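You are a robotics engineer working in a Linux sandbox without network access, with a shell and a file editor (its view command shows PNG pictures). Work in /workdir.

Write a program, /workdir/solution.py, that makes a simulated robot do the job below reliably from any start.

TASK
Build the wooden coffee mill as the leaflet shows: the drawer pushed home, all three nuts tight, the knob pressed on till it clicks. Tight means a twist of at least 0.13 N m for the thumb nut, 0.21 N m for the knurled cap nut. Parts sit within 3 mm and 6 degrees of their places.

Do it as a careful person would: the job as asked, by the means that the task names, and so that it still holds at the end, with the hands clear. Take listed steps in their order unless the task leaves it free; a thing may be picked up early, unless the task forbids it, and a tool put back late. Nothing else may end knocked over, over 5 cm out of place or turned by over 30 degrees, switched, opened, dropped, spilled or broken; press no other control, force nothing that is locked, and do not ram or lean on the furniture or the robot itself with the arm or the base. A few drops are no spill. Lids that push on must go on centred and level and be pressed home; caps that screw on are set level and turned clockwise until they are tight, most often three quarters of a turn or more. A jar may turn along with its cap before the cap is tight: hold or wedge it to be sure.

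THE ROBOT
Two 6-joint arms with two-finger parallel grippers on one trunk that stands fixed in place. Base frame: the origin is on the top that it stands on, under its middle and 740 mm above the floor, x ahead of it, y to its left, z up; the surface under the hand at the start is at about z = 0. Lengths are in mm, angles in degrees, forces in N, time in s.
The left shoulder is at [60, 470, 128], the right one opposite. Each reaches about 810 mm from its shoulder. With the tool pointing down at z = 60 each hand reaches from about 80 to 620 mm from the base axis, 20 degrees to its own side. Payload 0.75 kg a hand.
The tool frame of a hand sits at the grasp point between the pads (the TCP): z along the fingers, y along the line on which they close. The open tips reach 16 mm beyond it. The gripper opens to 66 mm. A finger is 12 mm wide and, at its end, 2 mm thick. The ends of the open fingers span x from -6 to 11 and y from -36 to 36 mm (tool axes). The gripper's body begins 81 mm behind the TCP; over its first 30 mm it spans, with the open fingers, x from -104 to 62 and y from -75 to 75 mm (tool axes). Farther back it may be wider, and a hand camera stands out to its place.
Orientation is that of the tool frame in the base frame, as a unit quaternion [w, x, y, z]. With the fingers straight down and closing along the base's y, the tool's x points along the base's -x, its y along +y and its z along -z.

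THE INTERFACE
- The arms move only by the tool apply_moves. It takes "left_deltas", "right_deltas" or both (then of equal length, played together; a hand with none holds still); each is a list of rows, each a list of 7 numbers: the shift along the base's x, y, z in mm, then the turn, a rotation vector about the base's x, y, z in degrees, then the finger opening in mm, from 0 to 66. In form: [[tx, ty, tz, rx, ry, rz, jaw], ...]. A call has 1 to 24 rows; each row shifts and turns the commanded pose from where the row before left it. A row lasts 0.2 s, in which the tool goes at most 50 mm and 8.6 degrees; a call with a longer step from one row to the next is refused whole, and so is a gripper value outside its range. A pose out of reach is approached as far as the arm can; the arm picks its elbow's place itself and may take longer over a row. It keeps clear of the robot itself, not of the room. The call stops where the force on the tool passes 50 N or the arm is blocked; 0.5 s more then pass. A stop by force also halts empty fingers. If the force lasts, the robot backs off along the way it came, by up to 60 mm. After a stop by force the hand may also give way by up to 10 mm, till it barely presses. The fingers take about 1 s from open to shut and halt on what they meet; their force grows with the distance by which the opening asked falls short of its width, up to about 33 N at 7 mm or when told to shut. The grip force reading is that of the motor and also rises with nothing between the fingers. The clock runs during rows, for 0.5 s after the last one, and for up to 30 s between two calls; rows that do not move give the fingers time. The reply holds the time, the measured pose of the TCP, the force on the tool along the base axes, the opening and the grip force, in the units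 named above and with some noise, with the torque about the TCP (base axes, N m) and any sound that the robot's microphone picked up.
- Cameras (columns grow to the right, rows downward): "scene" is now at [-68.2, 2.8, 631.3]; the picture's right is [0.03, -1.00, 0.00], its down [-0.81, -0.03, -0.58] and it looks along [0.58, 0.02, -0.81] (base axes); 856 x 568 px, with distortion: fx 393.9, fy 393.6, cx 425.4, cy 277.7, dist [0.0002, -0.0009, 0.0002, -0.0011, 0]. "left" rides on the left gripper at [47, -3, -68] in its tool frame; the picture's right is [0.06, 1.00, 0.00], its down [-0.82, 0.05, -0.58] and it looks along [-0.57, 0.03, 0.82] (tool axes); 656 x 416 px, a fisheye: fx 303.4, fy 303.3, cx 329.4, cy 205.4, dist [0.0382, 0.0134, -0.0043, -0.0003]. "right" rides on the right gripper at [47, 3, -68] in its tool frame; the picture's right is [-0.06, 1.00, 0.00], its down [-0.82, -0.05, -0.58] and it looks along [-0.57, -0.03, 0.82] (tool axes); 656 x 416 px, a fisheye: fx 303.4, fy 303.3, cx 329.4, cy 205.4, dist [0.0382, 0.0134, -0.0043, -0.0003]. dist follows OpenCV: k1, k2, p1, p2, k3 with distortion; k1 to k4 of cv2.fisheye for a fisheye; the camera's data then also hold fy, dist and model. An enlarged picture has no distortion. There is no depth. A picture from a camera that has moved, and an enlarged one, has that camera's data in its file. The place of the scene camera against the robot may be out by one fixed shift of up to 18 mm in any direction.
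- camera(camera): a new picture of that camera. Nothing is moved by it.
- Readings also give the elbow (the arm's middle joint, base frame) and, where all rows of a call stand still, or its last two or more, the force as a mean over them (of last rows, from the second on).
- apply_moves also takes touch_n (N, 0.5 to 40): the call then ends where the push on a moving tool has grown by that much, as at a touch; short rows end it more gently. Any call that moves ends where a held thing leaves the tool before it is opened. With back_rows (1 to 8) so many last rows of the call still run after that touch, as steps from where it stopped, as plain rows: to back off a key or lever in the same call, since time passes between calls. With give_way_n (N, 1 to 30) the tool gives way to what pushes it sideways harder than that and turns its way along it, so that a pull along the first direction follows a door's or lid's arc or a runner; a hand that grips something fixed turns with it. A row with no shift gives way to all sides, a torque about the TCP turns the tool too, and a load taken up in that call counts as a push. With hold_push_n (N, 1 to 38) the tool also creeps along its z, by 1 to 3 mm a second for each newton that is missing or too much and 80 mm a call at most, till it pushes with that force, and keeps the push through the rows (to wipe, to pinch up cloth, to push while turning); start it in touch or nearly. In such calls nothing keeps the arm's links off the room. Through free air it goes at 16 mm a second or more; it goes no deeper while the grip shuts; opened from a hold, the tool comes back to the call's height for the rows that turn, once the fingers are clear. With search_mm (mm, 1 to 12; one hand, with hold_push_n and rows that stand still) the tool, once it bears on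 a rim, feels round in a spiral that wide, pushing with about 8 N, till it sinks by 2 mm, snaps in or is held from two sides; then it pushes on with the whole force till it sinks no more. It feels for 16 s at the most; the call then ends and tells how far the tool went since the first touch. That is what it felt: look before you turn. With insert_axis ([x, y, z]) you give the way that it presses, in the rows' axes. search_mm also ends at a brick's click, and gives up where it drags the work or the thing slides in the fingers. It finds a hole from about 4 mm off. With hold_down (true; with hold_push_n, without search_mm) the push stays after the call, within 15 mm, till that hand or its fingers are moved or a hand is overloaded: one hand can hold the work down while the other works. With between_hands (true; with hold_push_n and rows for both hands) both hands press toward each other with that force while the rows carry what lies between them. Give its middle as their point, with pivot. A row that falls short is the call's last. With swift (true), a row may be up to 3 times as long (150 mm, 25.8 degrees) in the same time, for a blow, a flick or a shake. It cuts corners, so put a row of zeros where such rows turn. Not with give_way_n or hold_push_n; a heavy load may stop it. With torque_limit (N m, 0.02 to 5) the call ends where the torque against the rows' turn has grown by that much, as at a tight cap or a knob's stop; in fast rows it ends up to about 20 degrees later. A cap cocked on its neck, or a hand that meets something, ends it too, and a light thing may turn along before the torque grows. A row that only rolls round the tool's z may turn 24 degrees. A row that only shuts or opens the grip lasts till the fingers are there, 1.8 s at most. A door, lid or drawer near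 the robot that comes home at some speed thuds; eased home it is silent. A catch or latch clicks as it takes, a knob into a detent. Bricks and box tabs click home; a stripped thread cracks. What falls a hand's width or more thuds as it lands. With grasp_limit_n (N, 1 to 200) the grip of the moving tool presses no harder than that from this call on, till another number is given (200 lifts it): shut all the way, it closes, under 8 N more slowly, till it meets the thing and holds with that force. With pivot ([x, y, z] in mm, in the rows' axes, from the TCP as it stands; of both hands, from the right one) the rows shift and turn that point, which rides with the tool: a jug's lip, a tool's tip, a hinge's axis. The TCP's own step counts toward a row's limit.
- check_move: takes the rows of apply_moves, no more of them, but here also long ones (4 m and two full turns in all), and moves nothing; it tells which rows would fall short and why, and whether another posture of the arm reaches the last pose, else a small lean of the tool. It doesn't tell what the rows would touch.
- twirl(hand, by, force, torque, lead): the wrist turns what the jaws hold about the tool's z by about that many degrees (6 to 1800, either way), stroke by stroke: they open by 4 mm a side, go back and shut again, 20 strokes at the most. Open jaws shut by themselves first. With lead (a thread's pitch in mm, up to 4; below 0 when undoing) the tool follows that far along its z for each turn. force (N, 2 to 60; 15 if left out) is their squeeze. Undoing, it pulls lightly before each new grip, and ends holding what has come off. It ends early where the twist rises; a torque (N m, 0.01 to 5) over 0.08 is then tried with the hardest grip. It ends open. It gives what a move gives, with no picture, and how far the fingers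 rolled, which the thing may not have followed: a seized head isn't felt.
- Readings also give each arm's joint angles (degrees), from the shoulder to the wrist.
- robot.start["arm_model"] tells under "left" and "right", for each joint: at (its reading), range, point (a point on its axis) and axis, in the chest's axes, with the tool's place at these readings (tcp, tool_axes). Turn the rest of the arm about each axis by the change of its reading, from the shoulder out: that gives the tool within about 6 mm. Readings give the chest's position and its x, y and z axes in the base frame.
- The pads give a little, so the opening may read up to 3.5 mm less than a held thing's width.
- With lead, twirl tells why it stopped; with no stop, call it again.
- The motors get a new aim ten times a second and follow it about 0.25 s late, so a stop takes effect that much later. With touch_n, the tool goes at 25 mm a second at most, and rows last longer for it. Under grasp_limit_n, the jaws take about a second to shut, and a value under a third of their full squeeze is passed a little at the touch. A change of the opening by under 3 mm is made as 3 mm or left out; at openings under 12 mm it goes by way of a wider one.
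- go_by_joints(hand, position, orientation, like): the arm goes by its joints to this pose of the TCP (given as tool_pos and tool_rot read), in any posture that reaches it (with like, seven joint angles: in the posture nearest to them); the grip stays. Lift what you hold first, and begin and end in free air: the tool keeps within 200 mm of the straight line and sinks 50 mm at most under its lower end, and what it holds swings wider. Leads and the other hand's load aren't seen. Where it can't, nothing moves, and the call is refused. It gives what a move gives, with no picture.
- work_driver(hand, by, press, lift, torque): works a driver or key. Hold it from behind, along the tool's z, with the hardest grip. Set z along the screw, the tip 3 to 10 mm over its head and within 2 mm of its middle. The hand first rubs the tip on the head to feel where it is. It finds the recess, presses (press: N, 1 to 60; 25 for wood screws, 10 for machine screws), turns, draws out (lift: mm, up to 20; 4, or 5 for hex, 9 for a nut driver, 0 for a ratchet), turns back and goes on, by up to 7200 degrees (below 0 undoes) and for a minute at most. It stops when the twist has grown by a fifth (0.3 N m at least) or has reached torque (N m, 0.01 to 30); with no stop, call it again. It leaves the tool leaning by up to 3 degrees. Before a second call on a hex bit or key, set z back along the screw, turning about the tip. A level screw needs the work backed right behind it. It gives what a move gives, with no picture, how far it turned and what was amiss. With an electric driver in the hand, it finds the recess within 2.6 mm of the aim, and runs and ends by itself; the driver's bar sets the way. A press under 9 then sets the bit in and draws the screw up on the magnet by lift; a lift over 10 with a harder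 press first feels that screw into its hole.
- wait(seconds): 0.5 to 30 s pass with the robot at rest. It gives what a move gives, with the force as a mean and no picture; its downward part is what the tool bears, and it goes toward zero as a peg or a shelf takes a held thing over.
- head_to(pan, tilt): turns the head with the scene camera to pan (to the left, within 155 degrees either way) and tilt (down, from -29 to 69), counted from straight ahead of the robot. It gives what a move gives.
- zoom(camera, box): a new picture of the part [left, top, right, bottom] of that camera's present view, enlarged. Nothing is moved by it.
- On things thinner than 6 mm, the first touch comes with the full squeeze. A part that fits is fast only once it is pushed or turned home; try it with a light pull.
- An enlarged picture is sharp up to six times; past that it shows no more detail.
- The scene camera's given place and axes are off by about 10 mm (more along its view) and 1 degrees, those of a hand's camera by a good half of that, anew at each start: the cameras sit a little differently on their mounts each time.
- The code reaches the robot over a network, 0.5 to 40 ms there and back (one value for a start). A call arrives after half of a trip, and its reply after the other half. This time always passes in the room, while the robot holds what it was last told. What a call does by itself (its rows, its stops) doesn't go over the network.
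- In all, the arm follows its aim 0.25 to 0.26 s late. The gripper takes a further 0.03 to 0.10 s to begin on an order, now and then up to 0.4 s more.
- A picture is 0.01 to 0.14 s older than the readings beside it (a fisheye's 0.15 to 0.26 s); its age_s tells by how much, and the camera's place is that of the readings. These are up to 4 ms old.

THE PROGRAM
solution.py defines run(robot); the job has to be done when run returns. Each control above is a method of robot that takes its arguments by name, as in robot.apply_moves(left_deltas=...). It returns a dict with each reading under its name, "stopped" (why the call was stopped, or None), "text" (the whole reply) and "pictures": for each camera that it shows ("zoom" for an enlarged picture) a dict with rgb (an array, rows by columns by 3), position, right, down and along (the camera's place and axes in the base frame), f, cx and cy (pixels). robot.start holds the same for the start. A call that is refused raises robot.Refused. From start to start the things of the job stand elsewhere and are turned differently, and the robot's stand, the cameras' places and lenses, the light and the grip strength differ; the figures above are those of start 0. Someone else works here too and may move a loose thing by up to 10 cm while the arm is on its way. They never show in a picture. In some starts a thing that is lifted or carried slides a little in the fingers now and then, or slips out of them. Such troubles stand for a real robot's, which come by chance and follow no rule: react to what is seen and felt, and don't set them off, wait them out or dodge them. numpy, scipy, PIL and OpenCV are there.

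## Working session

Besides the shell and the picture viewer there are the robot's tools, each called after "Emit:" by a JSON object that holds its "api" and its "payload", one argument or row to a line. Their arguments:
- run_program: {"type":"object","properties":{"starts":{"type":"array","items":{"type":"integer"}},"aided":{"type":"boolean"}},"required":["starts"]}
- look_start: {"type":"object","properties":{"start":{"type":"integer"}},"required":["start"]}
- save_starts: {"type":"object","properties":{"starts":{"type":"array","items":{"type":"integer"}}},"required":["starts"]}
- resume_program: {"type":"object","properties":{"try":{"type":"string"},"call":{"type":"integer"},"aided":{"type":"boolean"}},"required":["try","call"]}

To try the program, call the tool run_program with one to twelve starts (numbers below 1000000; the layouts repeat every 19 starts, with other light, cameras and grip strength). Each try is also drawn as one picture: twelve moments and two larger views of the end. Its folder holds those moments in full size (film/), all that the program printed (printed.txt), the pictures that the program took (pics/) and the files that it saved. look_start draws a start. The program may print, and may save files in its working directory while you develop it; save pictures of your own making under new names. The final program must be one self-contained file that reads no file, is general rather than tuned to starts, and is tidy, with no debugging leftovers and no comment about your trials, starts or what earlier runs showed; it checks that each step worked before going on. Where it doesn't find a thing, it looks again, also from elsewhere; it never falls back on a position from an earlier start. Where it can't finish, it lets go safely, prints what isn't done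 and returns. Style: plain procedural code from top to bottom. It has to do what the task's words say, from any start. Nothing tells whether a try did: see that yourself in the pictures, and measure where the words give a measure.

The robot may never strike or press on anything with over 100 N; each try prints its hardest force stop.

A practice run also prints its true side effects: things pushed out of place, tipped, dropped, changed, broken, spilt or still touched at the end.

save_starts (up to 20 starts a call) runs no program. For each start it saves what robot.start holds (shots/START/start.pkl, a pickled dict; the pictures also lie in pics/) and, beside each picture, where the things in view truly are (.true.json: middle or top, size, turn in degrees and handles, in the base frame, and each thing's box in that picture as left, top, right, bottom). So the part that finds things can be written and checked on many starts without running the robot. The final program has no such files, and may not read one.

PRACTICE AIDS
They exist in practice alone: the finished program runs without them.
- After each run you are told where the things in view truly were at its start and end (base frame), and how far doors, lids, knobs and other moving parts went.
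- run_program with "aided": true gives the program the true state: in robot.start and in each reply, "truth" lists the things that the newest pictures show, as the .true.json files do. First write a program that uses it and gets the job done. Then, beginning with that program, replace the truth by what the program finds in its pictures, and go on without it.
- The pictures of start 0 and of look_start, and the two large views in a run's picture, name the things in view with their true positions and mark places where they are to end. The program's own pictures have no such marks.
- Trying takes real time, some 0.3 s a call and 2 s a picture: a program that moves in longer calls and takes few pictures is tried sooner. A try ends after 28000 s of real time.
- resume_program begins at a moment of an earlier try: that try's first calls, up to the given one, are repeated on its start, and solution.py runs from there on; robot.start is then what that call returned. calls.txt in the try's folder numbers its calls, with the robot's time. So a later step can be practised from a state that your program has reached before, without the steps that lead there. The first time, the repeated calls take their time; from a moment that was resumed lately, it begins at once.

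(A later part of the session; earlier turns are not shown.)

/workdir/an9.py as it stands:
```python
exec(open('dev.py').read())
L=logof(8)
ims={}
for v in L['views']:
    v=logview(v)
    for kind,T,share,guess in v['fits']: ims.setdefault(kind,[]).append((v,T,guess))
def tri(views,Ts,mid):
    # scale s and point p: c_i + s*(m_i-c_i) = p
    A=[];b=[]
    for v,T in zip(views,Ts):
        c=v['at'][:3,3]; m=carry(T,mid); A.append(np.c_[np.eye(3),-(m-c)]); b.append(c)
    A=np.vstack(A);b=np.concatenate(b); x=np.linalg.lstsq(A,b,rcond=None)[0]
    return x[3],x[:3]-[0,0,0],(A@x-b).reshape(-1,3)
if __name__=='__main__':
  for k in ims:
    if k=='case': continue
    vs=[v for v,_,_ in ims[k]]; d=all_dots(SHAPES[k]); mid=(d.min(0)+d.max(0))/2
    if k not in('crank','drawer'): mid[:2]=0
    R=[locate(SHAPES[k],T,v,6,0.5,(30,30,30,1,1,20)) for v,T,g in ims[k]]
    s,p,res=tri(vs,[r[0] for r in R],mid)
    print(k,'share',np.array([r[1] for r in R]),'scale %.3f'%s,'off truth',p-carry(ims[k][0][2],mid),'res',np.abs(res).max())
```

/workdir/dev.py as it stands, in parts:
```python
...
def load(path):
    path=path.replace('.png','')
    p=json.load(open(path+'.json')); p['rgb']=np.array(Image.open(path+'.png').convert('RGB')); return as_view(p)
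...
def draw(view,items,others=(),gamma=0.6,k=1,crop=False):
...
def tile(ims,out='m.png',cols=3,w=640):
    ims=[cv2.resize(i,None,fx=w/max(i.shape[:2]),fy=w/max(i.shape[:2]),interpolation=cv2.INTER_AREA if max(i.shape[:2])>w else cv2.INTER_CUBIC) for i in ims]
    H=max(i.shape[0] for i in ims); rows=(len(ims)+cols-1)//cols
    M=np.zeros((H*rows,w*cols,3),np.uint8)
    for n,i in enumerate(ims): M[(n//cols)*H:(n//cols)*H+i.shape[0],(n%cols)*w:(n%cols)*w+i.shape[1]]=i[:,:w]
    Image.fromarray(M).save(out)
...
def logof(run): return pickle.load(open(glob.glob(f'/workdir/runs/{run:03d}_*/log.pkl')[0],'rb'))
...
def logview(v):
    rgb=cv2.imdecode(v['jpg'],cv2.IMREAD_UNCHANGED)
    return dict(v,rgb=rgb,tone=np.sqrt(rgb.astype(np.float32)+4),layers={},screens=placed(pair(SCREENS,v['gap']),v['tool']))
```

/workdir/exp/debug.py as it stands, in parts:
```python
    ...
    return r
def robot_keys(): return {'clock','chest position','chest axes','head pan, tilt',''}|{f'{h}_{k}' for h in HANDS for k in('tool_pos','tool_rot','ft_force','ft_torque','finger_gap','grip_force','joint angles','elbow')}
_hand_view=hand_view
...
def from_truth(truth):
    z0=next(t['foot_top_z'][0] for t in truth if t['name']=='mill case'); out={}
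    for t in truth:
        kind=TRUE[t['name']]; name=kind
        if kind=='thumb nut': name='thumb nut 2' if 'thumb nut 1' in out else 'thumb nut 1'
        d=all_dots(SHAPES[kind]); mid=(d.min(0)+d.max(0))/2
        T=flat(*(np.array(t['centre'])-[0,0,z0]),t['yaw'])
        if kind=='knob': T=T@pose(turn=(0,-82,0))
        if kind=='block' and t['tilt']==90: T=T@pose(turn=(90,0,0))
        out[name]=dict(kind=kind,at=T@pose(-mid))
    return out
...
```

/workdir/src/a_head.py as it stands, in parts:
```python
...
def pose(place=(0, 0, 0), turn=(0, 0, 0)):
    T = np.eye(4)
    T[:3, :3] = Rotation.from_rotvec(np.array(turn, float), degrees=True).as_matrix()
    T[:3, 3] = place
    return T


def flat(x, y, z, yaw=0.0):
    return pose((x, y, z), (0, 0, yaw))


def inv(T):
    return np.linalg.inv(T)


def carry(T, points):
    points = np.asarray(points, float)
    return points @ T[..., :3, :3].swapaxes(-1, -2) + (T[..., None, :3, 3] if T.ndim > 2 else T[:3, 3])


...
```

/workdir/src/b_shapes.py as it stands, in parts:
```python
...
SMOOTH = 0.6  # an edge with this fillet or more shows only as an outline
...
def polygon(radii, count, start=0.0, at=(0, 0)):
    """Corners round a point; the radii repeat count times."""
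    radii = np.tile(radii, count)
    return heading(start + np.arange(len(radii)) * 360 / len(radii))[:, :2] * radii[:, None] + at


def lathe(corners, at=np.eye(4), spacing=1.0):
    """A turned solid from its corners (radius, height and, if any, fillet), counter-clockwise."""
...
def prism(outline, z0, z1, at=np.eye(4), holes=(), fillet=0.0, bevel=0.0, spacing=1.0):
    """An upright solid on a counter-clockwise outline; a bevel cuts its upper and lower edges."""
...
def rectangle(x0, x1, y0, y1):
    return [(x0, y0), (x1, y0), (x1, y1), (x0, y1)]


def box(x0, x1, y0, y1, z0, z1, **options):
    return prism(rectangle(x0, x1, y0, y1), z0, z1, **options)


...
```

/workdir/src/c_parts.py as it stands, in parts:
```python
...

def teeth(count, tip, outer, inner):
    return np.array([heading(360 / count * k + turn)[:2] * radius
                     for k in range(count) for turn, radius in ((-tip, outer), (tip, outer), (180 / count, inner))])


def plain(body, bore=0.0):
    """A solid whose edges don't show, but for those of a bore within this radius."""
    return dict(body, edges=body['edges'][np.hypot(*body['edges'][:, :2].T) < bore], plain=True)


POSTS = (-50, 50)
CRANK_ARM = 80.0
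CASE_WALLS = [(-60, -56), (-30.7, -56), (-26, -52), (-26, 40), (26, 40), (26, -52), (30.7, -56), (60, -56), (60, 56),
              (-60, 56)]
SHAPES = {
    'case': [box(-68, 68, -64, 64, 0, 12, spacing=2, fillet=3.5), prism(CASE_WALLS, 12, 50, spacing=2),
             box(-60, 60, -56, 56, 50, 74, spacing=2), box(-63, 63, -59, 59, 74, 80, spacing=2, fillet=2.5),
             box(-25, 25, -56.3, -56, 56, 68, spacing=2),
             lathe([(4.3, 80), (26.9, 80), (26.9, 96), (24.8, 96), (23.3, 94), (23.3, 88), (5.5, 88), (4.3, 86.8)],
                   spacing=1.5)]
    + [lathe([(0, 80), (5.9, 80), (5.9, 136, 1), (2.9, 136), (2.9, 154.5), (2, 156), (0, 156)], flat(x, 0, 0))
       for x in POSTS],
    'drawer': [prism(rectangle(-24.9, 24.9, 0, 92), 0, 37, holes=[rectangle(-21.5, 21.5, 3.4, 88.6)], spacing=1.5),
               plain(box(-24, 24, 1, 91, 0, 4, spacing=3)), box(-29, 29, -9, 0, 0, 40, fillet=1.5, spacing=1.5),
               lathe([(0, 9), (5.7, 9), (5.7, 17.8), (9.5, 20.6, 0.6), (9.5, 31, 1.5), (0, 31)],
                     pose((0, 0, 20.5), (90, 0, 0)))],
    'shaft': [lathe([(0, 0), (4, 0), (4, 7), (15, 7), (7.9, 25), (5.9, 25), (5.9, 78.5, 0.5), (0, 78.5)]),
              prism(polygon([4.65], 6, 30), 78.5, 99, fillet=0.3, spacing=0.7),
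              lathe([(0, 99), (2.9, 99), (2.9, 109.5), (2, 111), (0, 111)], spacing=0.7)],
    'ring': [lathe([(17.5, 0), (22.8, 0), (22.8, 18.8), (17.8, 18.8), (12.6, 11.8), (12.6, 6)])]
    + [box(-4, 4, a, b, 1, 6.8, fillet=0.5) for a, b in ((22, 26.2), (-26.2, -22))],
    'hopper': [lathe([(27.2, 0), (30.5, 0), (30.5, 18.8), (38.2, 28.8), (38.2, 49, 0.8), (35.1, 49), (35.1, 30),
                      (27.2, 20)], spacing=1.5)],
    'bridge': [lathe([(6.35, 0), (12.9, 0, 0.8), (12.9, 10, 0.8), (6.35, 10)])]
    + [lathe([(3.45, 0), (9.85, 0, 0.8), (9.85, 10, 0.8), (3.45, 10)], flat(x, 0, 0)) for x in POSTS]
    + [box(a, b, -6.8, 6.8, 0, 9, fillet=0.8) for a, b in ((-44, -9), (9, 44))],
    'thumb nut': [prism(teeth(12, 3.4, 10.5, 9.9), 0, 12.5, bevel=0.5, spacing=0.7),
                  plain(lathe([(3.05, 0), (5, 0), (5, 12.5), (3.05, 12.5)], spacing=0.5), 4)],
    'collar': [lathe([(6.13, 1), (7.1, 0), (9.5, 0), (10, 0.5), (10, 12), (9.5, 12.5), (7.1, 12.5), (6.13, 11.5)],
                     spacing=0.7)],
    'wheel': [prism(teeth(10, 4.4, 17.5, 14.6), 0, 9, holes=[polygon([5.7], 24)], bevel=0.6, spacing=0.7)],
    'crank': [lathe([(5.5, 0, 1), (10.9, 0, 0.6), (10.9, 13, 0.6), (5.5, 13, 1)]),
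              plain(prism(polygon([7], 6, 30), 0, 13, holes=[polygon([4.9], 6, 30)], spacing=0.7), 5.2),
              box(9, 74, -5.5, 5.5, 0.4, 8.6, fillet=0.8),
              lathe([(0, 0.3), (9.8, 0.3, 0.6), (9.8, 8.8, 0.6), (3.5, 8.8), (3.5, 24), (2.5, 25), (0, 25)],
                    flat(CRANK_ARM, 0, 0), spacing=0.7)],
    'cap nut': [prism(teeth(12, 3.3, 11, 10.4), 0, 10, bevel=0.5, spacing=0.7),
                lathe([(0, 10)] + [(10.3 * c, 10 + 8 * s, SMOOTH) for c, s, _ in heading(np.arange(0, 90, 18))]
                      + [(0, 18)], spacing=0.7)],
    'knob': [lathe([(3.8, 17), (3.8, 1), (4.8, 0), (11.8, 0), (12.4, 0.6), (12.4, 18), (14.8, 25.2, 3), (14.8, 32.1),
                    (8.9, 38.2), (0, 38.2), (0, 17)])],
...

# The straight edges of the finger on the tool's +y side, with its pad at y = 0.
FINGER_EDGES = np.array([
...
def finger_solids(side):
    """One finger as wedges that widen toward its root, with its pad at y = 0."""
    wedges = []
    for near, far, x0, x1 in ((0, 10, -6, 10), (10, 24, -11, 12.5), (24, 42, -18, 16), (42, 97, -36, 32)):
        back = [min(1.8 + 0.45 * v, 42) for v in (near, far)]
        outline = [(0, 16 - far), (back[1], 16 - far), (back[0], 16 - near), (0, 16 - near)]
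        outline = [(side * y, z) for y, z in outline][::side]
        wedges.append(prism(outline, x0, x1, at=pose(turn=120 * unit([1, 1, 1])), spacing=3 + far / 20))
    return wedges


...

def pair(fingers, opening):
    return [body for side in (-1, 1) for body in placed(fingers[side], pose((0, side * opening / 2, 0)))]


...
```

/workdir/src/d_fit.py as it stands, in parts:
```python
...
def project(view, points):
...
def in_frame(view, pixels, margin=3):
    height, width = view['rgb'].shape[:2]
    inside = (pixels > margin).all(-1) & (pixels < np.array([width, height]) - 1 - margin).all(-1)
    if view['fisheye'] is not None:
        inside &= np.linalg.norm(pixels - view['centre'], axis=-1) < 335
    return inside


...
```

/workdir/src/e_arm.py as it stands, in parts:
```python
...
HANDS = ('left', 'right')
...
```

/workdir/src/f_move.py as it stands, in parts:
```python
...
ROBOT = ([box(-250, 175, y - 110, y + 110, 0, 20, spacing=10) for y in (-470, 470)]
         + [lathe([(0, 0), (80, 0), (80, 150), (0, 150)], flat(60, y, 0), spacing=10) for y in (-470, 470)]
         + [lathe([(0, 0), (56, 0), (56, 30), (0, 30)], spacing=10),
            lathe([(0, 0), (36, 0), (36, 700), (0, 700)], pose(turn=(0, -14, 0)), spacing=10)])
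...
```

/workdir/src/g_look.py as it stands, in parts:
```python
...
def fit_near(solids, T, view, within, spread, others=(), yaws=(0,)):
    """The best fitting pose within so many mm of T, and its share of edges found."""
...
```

View /workdir/m.png

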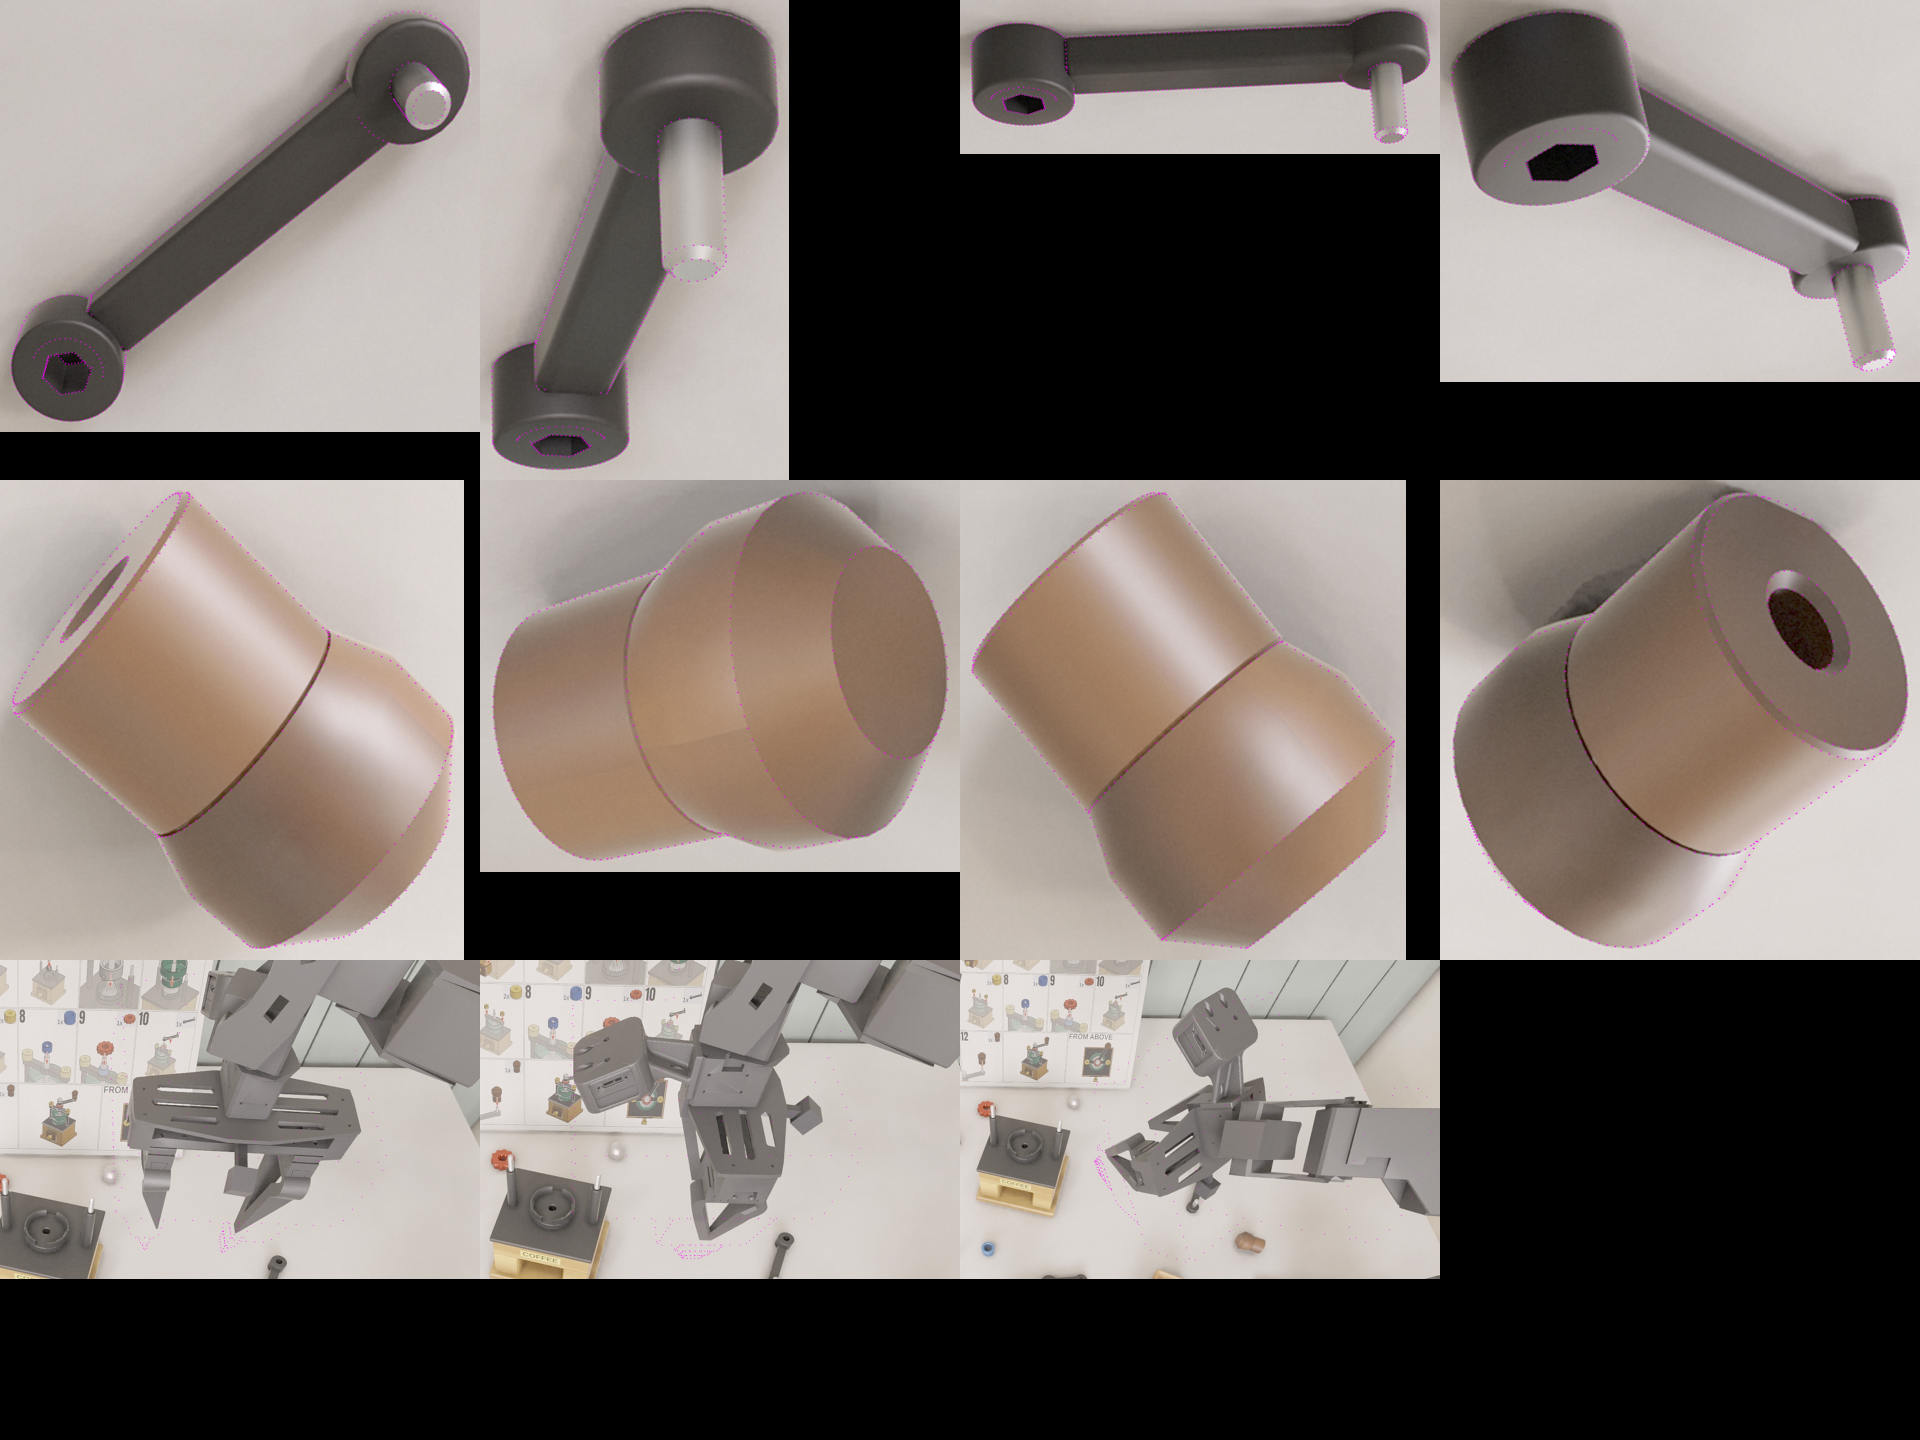

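```bash
cd /workdir && python3 - <<'E'
s=open('src/c_parts.py').read()
a=s.index("def teeth"); b=s.index("def plain")
s=s[:a]+s[b:]
a=s.index("POSTS = "); b=s.index("# The straight edges")
s=s[:a]+'''POSTS = (-50, 50)
CRANK_ARM = 80.0
CASE_WALLS = [(-60, -56), (-30.6, -56), (-28.8, -53), (-28.8, 40), (28.8, 40), (28.8, -53), (30.6, -56), (60, -56),
              (60, 56), (-60, 56)]
COGS = polygon([18, 18, 15.9, 15.9], 10, -4.5)
SHAPES = {
    'case': [box(-68, 68, -64, 64, 0, 12, spacing=2, fillet=3.5), prism(CASE_WALLS, 12, 50, spacing=2),
             box(-60, 60, -56, 56, 50, 74, spacing=2), box(-63, 63, -59, 59, 74, 80, spacing=2, fillet=2.5),
             box(-25, 25, -56.3, -56, 56, 68, spacing=2),
             lathe([(4.2, 80), (26.9, 80), (26.9, 96), (24.8, 96), (23.3, 94), (23.3, 88), (5.4, 88), (4.2, 86.8)],
                   spacing=1.5)]
    + [lathe([(0, 80), (5.9, 80), (5.9, 136, 1), (2.9, 136), (2.9, 154.7), (1.6, 156), (0, 156)], flat(x, 0, 0))
       for x in POSTS],
    'drawer': [prism(rectangle(-28, 28, 0, 94), 0, 36.2, holes=[rectangle(-24.3, 24.3, 3.5, 90.3)], fillet=1.2,
                     spacing=1.5),
               plain(box(-27, 27, 1, 93, 0, 4, spacing=3)), box(-29, 29, -8, 0, 0, 40.2, fillet=1.5, spacing=1.5),
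               lathe([(0, 8), (5.8, 8), (5.8, 16.7), (9.7, 19, 0.6), (9.7, 30.1, 1.5), (0, 30.1)],
                     pose((0, 0, 20.3), (90, 0, 0)))],
    'shaft': [lathe([(0, 0), (4, 0), (4, 7), (15, 7), (8, 25), (6, 25), (6, 87.6), (5.55, 88.1), (0, 88.1)]),
              prism(polygon([4.68], 6, 30), 86, 100.1, bevel=0.84, spacing=0.7),
              lathe([(0, 100), (2.95, 100), (2.95, 109.6), (1.6, 111), (0, 111)], spacing=0.7)],
    'ring': [lathe([(16, 0), (22.95, 0), (22.95, 18.9), (17.95, 18.9), (12.75, 11.85)])]
    + [box(-4.05, 4.05, a, b, 1, 6.6, fillet=0.5) for a, b in ((22, 26.1), (-26.1, -22))],
    'hopper': [lathe([(27.45, 0), (30.8, 0), (30.8, 19.4), (38.8, 29.3), (38.8, 49.3, 0.8), (35.6, 49.3), (35.6, 29.4),
                      (27.45, 19.3)], spacing=1.5)],
    'bridge': [lathe([(6.3, 0), (12.95, 0, 0.8), (12.95, 10.1, 0.8), (6.3, 10.1)])]
    + [lathe([(3.5, 0), (9.95, 0, 0.8), (9.95, 10.1, 0.8), (3.5, 10.1)], flat(x, 0, 0)) for x in POSTS]
    + [box(a, b, -6.7, 6.7, 0, 9.7, fillet=0.8) for a, b in ((-44, -9), (9, 44))],
    'thumb nut': [prism(polygon([11.5, 11.18, 10.83, 11.18], 12), 0, 13.1, bevel=0.5, spacing=0.7),
                  plain(lathe([(3.23, 0), (5, 0), (5, 13.1), (3.23, 13.1)], spacing=0.5), 4)],
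    'collar': [lathe([(6.4, 1), (7.4, 0), (9.9, 0), (10.4, 0.5), (10.4, 12.5), (9.9, 13), (7.4, 13), (6.4, 12)],
                     spacing=0.7)],
    'wheel': [prism(COGS, 0, 9, holes=[COGS / 2], bevel=0.5, spacing=0.7),
              plain(prism(COGS * 0.6, 0, 9, holes=[COGS * 0.415], spacing=0.7), 8)],
    'crank': [lathe([(6, 0, 1), (10.95, 0, 1), (10.95, 13.2, 1), (6, 13.2, 1)]),
              plain(prism(polygon([7.5], 6, 30), 0, 13.2, holes=[polygon([4.85], 6, 30)], spacing=0.7), 5.2),
              box(10, 78, -5.85, 5.85, 0.5, 8.9, fillet=1.5),
              lathe([(0, 0.3), (9.9, 0.3, 1), (9.9, 9, 1), (3.5, 9), (3.5, 24.2), (2.5, 25.2), (0, 25.2)],
                    flat(CRANK_ARM, 0, 0), spacing=0.7)],
    'cap nut': [prism(polygon([12.1, 11.78, 11.4, 11.78], 12), 0, 11, bevel=0.5, spacing=0.7),
                lathe([(0, 11), (11.15, 11), (9.15, 15.9, SMOOTH), (3.9, 19.3, SMOOTH), (0, 19.4)], spacing=0.7)],
    'knob': [lathe([(3.8, 17), (3.8, 1), (4.8, 0), (11.8, 0), (12.4, 0.6), (12.4, 18), (14.8, 25.2, 3), (14.8, 32.1),
                    (8.9, 38.2), (0, 38.2), (0, 17)])],
    'block': [lathe([(4.3, 0), (27, 0, 0.6), (27, 16, 0.6), (4.3, 16)], spacing=1.5)],
    'leaflet': [box(-210, 210, 0, 297, -4, 0, at=pose(turn=(63, 0, 0)), spacing=4)],
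}
for body in SHAPES['wheel'][:1]:
    body['edges'] = body['edges'][np.hypot(*body['edges'][:, :2].T) > 12]

'''+s[b:]
s=s.replace("((0, 10, -6, 10), (10, 24, -11, 12.5), (24, 42, -18, 16), (42, 97, -36, 32))","((0, 4, -3.5, 8.3), (4, 12, -6.5, 10), (12, 24, -11, 12.5), (24, 42, -18, 16),\n                              (42, 62, -25, 20), (62, 97, -35, 30))")
a=s.index("PALM = "); b=s.index("def pair")
s=s[:a]+'''PALM = [box(-36, 36, -78, 78, -135, -81, spacing=8), box(-108, -36, -30, 30, -165, -81, spacing=10),
        box(34, 66, -18, 18, -110, -56, spacing=6), lathe([(0, -245), (48, -245), (48, -135), (0, -135)], spacing=15)]


'''+s[b:]
s=s.replace("""    'wheel': [prism(COGS, 0, 9, holes=[COGS / 2], bevel=0.5, spacing=0.7),
              plain(prism(COGS * 0.6, 0, 9, holes=[COGS * 0.415], spacing=0.7), 8)],""","""    'wheel': [prism(COGS, 0, 9, holes=[COGS * 0.36], bevel=0.5, spacing=0.7)],""").replace("""for body in SHAPES['wheel'][:1]:
    body['edges'] = body['edges'][np.hypot(*body['edges'][:, :2].T) > 12]
""","")
open('src/c_parts.py','w').write(s)
s=open('exp/debug.py').read()
s=s.replace("'joint angles','elbow')}","'joint angles','elbow','mean force')}|{f\"{h} joints allow a turn about the tool's z of\" for h in HANDS}")
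s=s.replace("        if kind=='knob'","        if kind in('thumb nut','cap nut'): T=T@flat(0,0,0,12)\n        if kind=='wheel': T=T@flat(0,0,0,-4)\n        if kind=='knob'")
open('exp/debug.py','w').write(s)
E
sed -i 's/        if kind in(.thumb nut.,.cap nut.): T=T@flat(0,0,0,12)/&/' exp/debug.py
python3 an9.py; python3 - <<'E'
import json,numpy as np
for s in range(19):
    T=json.load(open(f'/workdir/shots/{s}/pics/000_scene.true.json'))['things']
    o=[]
    for t in T:
        c=np.array(t['centre'][:2]); dl,dr=[np.linalg.norm(c-[60,y]) for y in(470,-470)]
        o.append(f"{t['name'].split()[-1][:5]}:{'L' if dl<dr else 'R'}{min(dl,dr):.0f}")
    print(s,len(T),' '.join(o))
E
```

```text
shaft share [0.41 0.38 0.41 0.38] scale 1.000 off truth [0.33 2.53 0.54] res 0.3860541576991636
ring share [0.57 0.46 0.58 0.51] scale 1.000 off truth [ 0.72 -0.18  1.64] res 0.8039220667421034
hopper share [0.57 0.62 0.62 0.6 ] scale 1.000 off truth [2.25 1.29 1.71] res 0.8487882365782866
bridge share [0.48 0.58 0.61 0.63] scale 1.002 off truth [-1.11  1.53  0.82] res 0.5151503621698197
collar share [0.61 0.6  0.62 0.64] scale 1.000 off truth [0.02 1.83 1.13] res 0.859378099364406
wheel share [0.34 0.38 0.32 0.38] scale 1.001 off truth [-0.01 -0.49  1.95] res 0.6685832403481413
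crank share [0.55 0.48 0.64 0.53] scale 0.999 off truth [-0.84  0.1   0.2 ] res 0.6978210577770199
drawer share [0.48 0.52 0.59 0.55] scale 0.996 off truth [-3.69  1.72 -0.97] res 0.9255998357762394
thumb nut share [0.44 0.53 0.21 0.52] scale 1.007 off truth [ 0.49 -1.07  2.33] res 1.8225830474101485
cap nut share [0.32 0.28 0.26 0.3 ] scale 1.005 off truth [-0.16  0.05  0.45] res 1.0919802784431738
knob share [0.46 0.47 0.51 0.47] scale 1.003 off truth [-1.72  0.69 -0.17] res 0.9452523783552351
0 15 case:R490 shaft:L421 burr:L242 hoppe:L516 bridg:L423 colla:R305 wheel:L439 crank:R268 drawe:R449 nut:L372 nut:R596 nut:R538 knob:L470 block:L567 leafl:R710
1 15 case:R496 shaft:L363 burr:L356 hoppe:L482 bridg:R480 colla:L455 wheel:R387 crank:R385 drawe:R350 nut:L536 nut:L284 nut:R212 knob:R164 leafl:R552 block:L535
2 15 case:L550 shaft:L355 burr:L428 hoppe:L302 bridg:R441 colla:L438 wheel:L600 crank:R327 drawe:R270 nut:L531 nut:L367 nut:R607 knob:R202 block:L491 leafl:L765
3 14 case:L487 shaft:L580 burr:L246 hoppe:L193 bridg:L284 colla:R442 wheel:L412 crank:R390 drawe:R190 nut:L299 nut:L541 nut:R432 knob:R371 block:L414
4 15 case:L434 shaft:R456 burr:L343 hoppe:L493 bridg:L378 colla:R152 wheel:R253 crank:R447 drawe:R441 nut:L585 nut:L266 nut:R321 knob:R348 block:L489 leafl:L736
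5 15 case:L488 shaft:R549 burr:L240 hoppe:L325 bridg:L331 colla:R383 wheel:R359 crank:R308 drawe:R241 nut:L152 nut:L450 nut:R350 knob:R310 block:L504 leafl:R617
6 15 case:L464 shaft:L601 burr:L458 hoppe:L381 bridg:L158 colla:L238 wheel:R438 crank:R459 drawe:R187 nut:L336 nut:L298 nut:R545 knob:R473 leafl:L686 block:L442
7 15 case:R515 shaft:L449 burr:L372 hoppe:L385 bridg:L244 colla:L463 wheel:L406 crank:R400 drawe:R201 nut:L487 nut:L623 nut:R453 knob:L382 block:L515 leafl:R679
8 14 case:L343 shaft:L427 burr:L369 hoppe:R195 bridg:R391 colla:L178 wheel:L444 crank:L199 drawe:L221 nut:L457 nut:R352 nut:L320 knob:L296 block:R470
9 15 case:L535 shaft:L202 burr:L255 hoppe:L332 bridg:L313 colla:L374 wheel:R467 crank:L424 drawe:R205 nut:L236 nut:L338 nut:R344 knob:R490 block:L432 leafl:L698
10 15 case:R443 shaft:L416 burr:R580 hoppe:L379 bridg:L254 colla:R525 wheel:L438 crank:R341 drawe:R241 nut:L534 nut:L326 nut:R486 knob:R262 block:L493 leafl:R685
11 14 case:L453 shaft:R431 burr:L548 hoppe:L490 bridg:L413 colla:R320 wheel:R424 crank:R256 drawe:R340 nut:L176 nut:L572 nut:R374 knob:L361 block:L476
12 15 case:L471 shaft:L435 burr:L337 hoppe:L281 bridg:L258 colla:L498 wheel:L578 crank:R341 drawe:R263 nut:L370 nut:L153 nut:L405 knob:R463 block:L381 leafl:L595
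13 15 case:R443 shaft:R278 burr:R510 hoppe:L568 bridg:R481 colla:R529 wheel:R425 crank:R313 drawe:R193 nut:L407 nut:L469 nut:R383 knob:R567 block:R589 leafl:R700
14 15 case:L432 shaft:R422 burr:L226 hoppe:L201 bridg:L184 colla:R245 wheel:R435 crank:R464 drawe:R312 nut:L304 nut:L252 nut:R372 knob:L305 block:L351 leafl:L571
15 15 case:R458 shaft:R395 burr:R379 hoppe:L219 bridg:L385 colla:R310 wheel:R312 crank:R390 drawe:R165 nut:L407 nut:L350 nut:R569 knob:R291 block:L497 leafl:R616
16 15 case:L519 shaft:L367 burr:L187 hoppe:L295 bridg:L202 colla:R445 wheel:R365 crank:R487 drawe:R517 nut:L355 nut:L440 nut:R452 knob:R360 block:L442 leafl:L666
17 15 case:R528 shaft:L396 burr:L255 hoppe:L400 bridg:L310 colla:R457 wheel:R349 crank:R453 drawe:R226 nut:L414 nut:L525 nut:R492 knob:R446 block:L484 leafl:R686
18 15 case:L519 shaft:L201 burr:L143 hoppe:L234 bridg:L406 colla:R365 wheel:L581 crank:R515 drawe:R253 nut:L518 nut:L296 nut:R364 knob:R346 block:L418 leafl:L609
```

```bash
cd /workdir && cat > an10.py <<'E'
exec(open('dev.py').read())
o=[]
for s in (18,15,8,12):
    v=load(f'shots/{s}/pics/000_scene.png')
    T=json.load(open(f'shots/{s}/pics/000_scene.true.json'))['things']; z0=T[0]['foot_top_z'][0]
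    print(s,z0,[(t['name'],t['centre'][:2]) for t in T if min(np.linalg.norm(np.array(t['centre'][:2])-[60,y]) for y in(470,-470))<210])
    o.append(draw(v,[(ROBOT,pose((0,0,z0)))],k=2,gamma=.5))
tile(o,cols=2,w=960)
E
python3 an10.py
```

```text
18 -1.0 [('burr shaft', [138.0, 285.0]), ('ring burr', [169.0, 377.0])]
15 0.0 [('mill drawer', [218.0, -424.0])]
8 -3.0 [('mill hopper', [146.0, -295.0]), ('nylon collar', [226.0, 407.0]), ('mill crank', [-63.0, 314.0])]
12 -1.0 [('thumb nut', [135.0, 337.0])]
```

View /workdir/m.png

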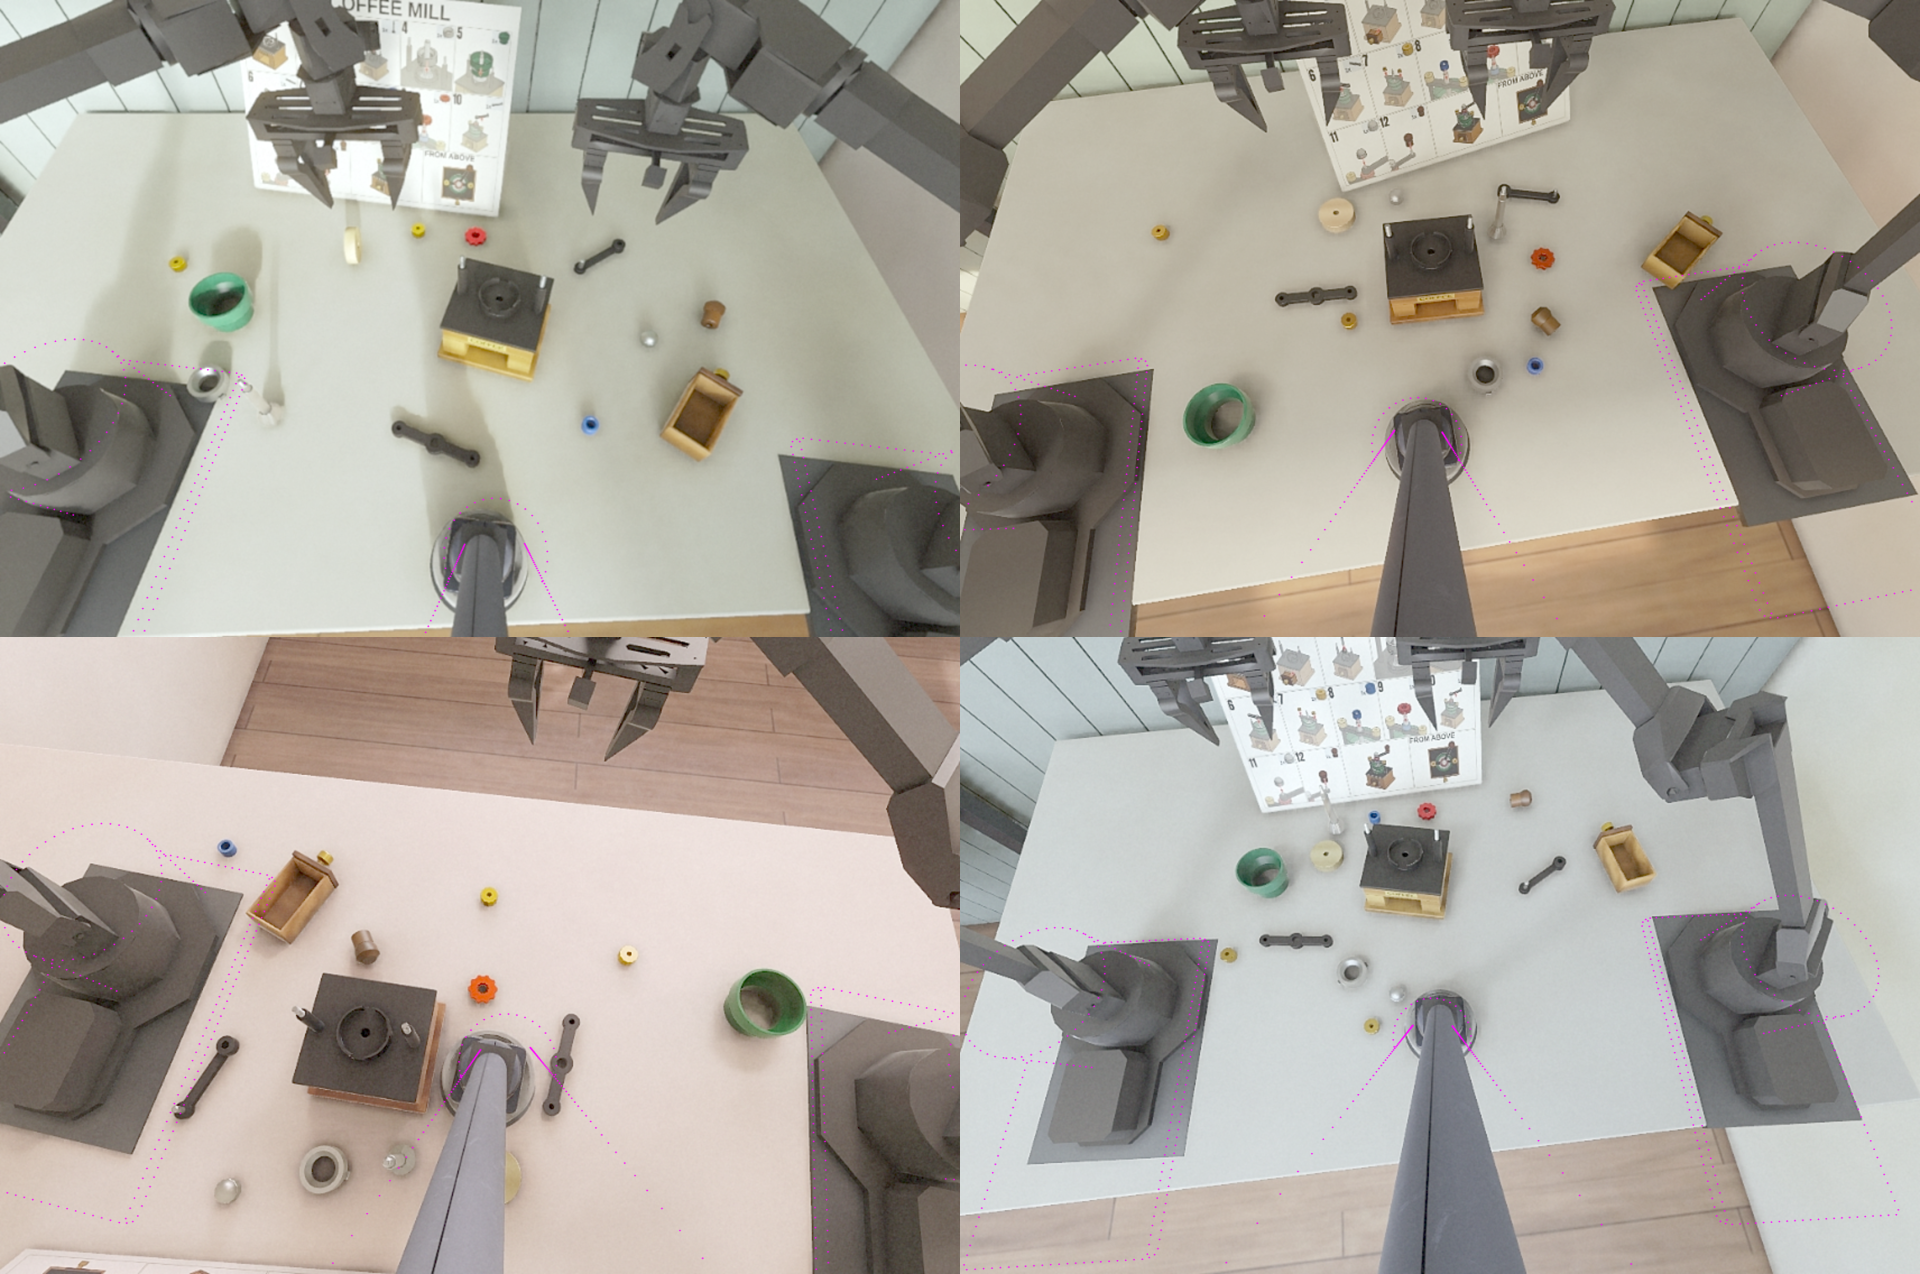

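```bash
cd /workdir && cat > an11.py <<'E'
exec(open('dev.py').read())
ROBOT=([prism(polygon([104],8,22.5),0,18,flat(60,y,0),spacing=6) for y in(-470,470)]
 +[lathe([(0,0),(62,0),(62,100),(0,100)],flat(60,y,0),spacing=6) for y in(-470,470)]
 +[box(-140,0,y-50,y+50,0,70,spacing=6) for y in(-470,470)]
 +[lathe([(0,0),(52,0),(52,6),(46,6),(46,45),(0,45)],spacing=4),box(-32,32,-30,30,45,110,spacing=4),lathe([(0,0),(22,0),(22,600),(0,600)],pose((0,0,80),(0,-15,0)),spacing=4)])
L=logof(8); o=[]
for v in L['views']:
    v=logview(v)
    if in_frame(v,project(v,np.array([[40,0,20.]])),-80)[0] and carry(inv(v['at']),[40,0,20.])[2]>0: o.append(draw(v,[(ROBOT,np.eye(4))],k=1,gamma=.5))
for s in (8,12):
    v=load(f'shots/{s}/pics/000_scene.png')
    T=json.load(open(f'shots/{s}/pics/000_scene.true.json'))['things']; z0=T[0]['foot_top_z'][0]
    C=flat(*T[0]['centre'][:2],z0,T[0]['yaw']); C2=fit_near(SHAPES['case'],C,v,30,(20,20,20,1,1,1))[0]
    v['at']=C@inv(C2)@v['at']
    o.append(draw(v,[(ROBOT,pose((0,0,z0)))],k=2,gamma=.5))
print(len(o)); tile(o[-4:],cols=2,w=900)
E
python3 an11.py; ls runs/008_start2/film | head -20
```

```text
5
00_0s.png
01_22s.png
02_41s.png
03_66s.png
04_85s.png
05_104s.png
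06_124s.png
07_147s.png
08_177s.png
09_225s.png
10_269s.png
11_294s.png
```

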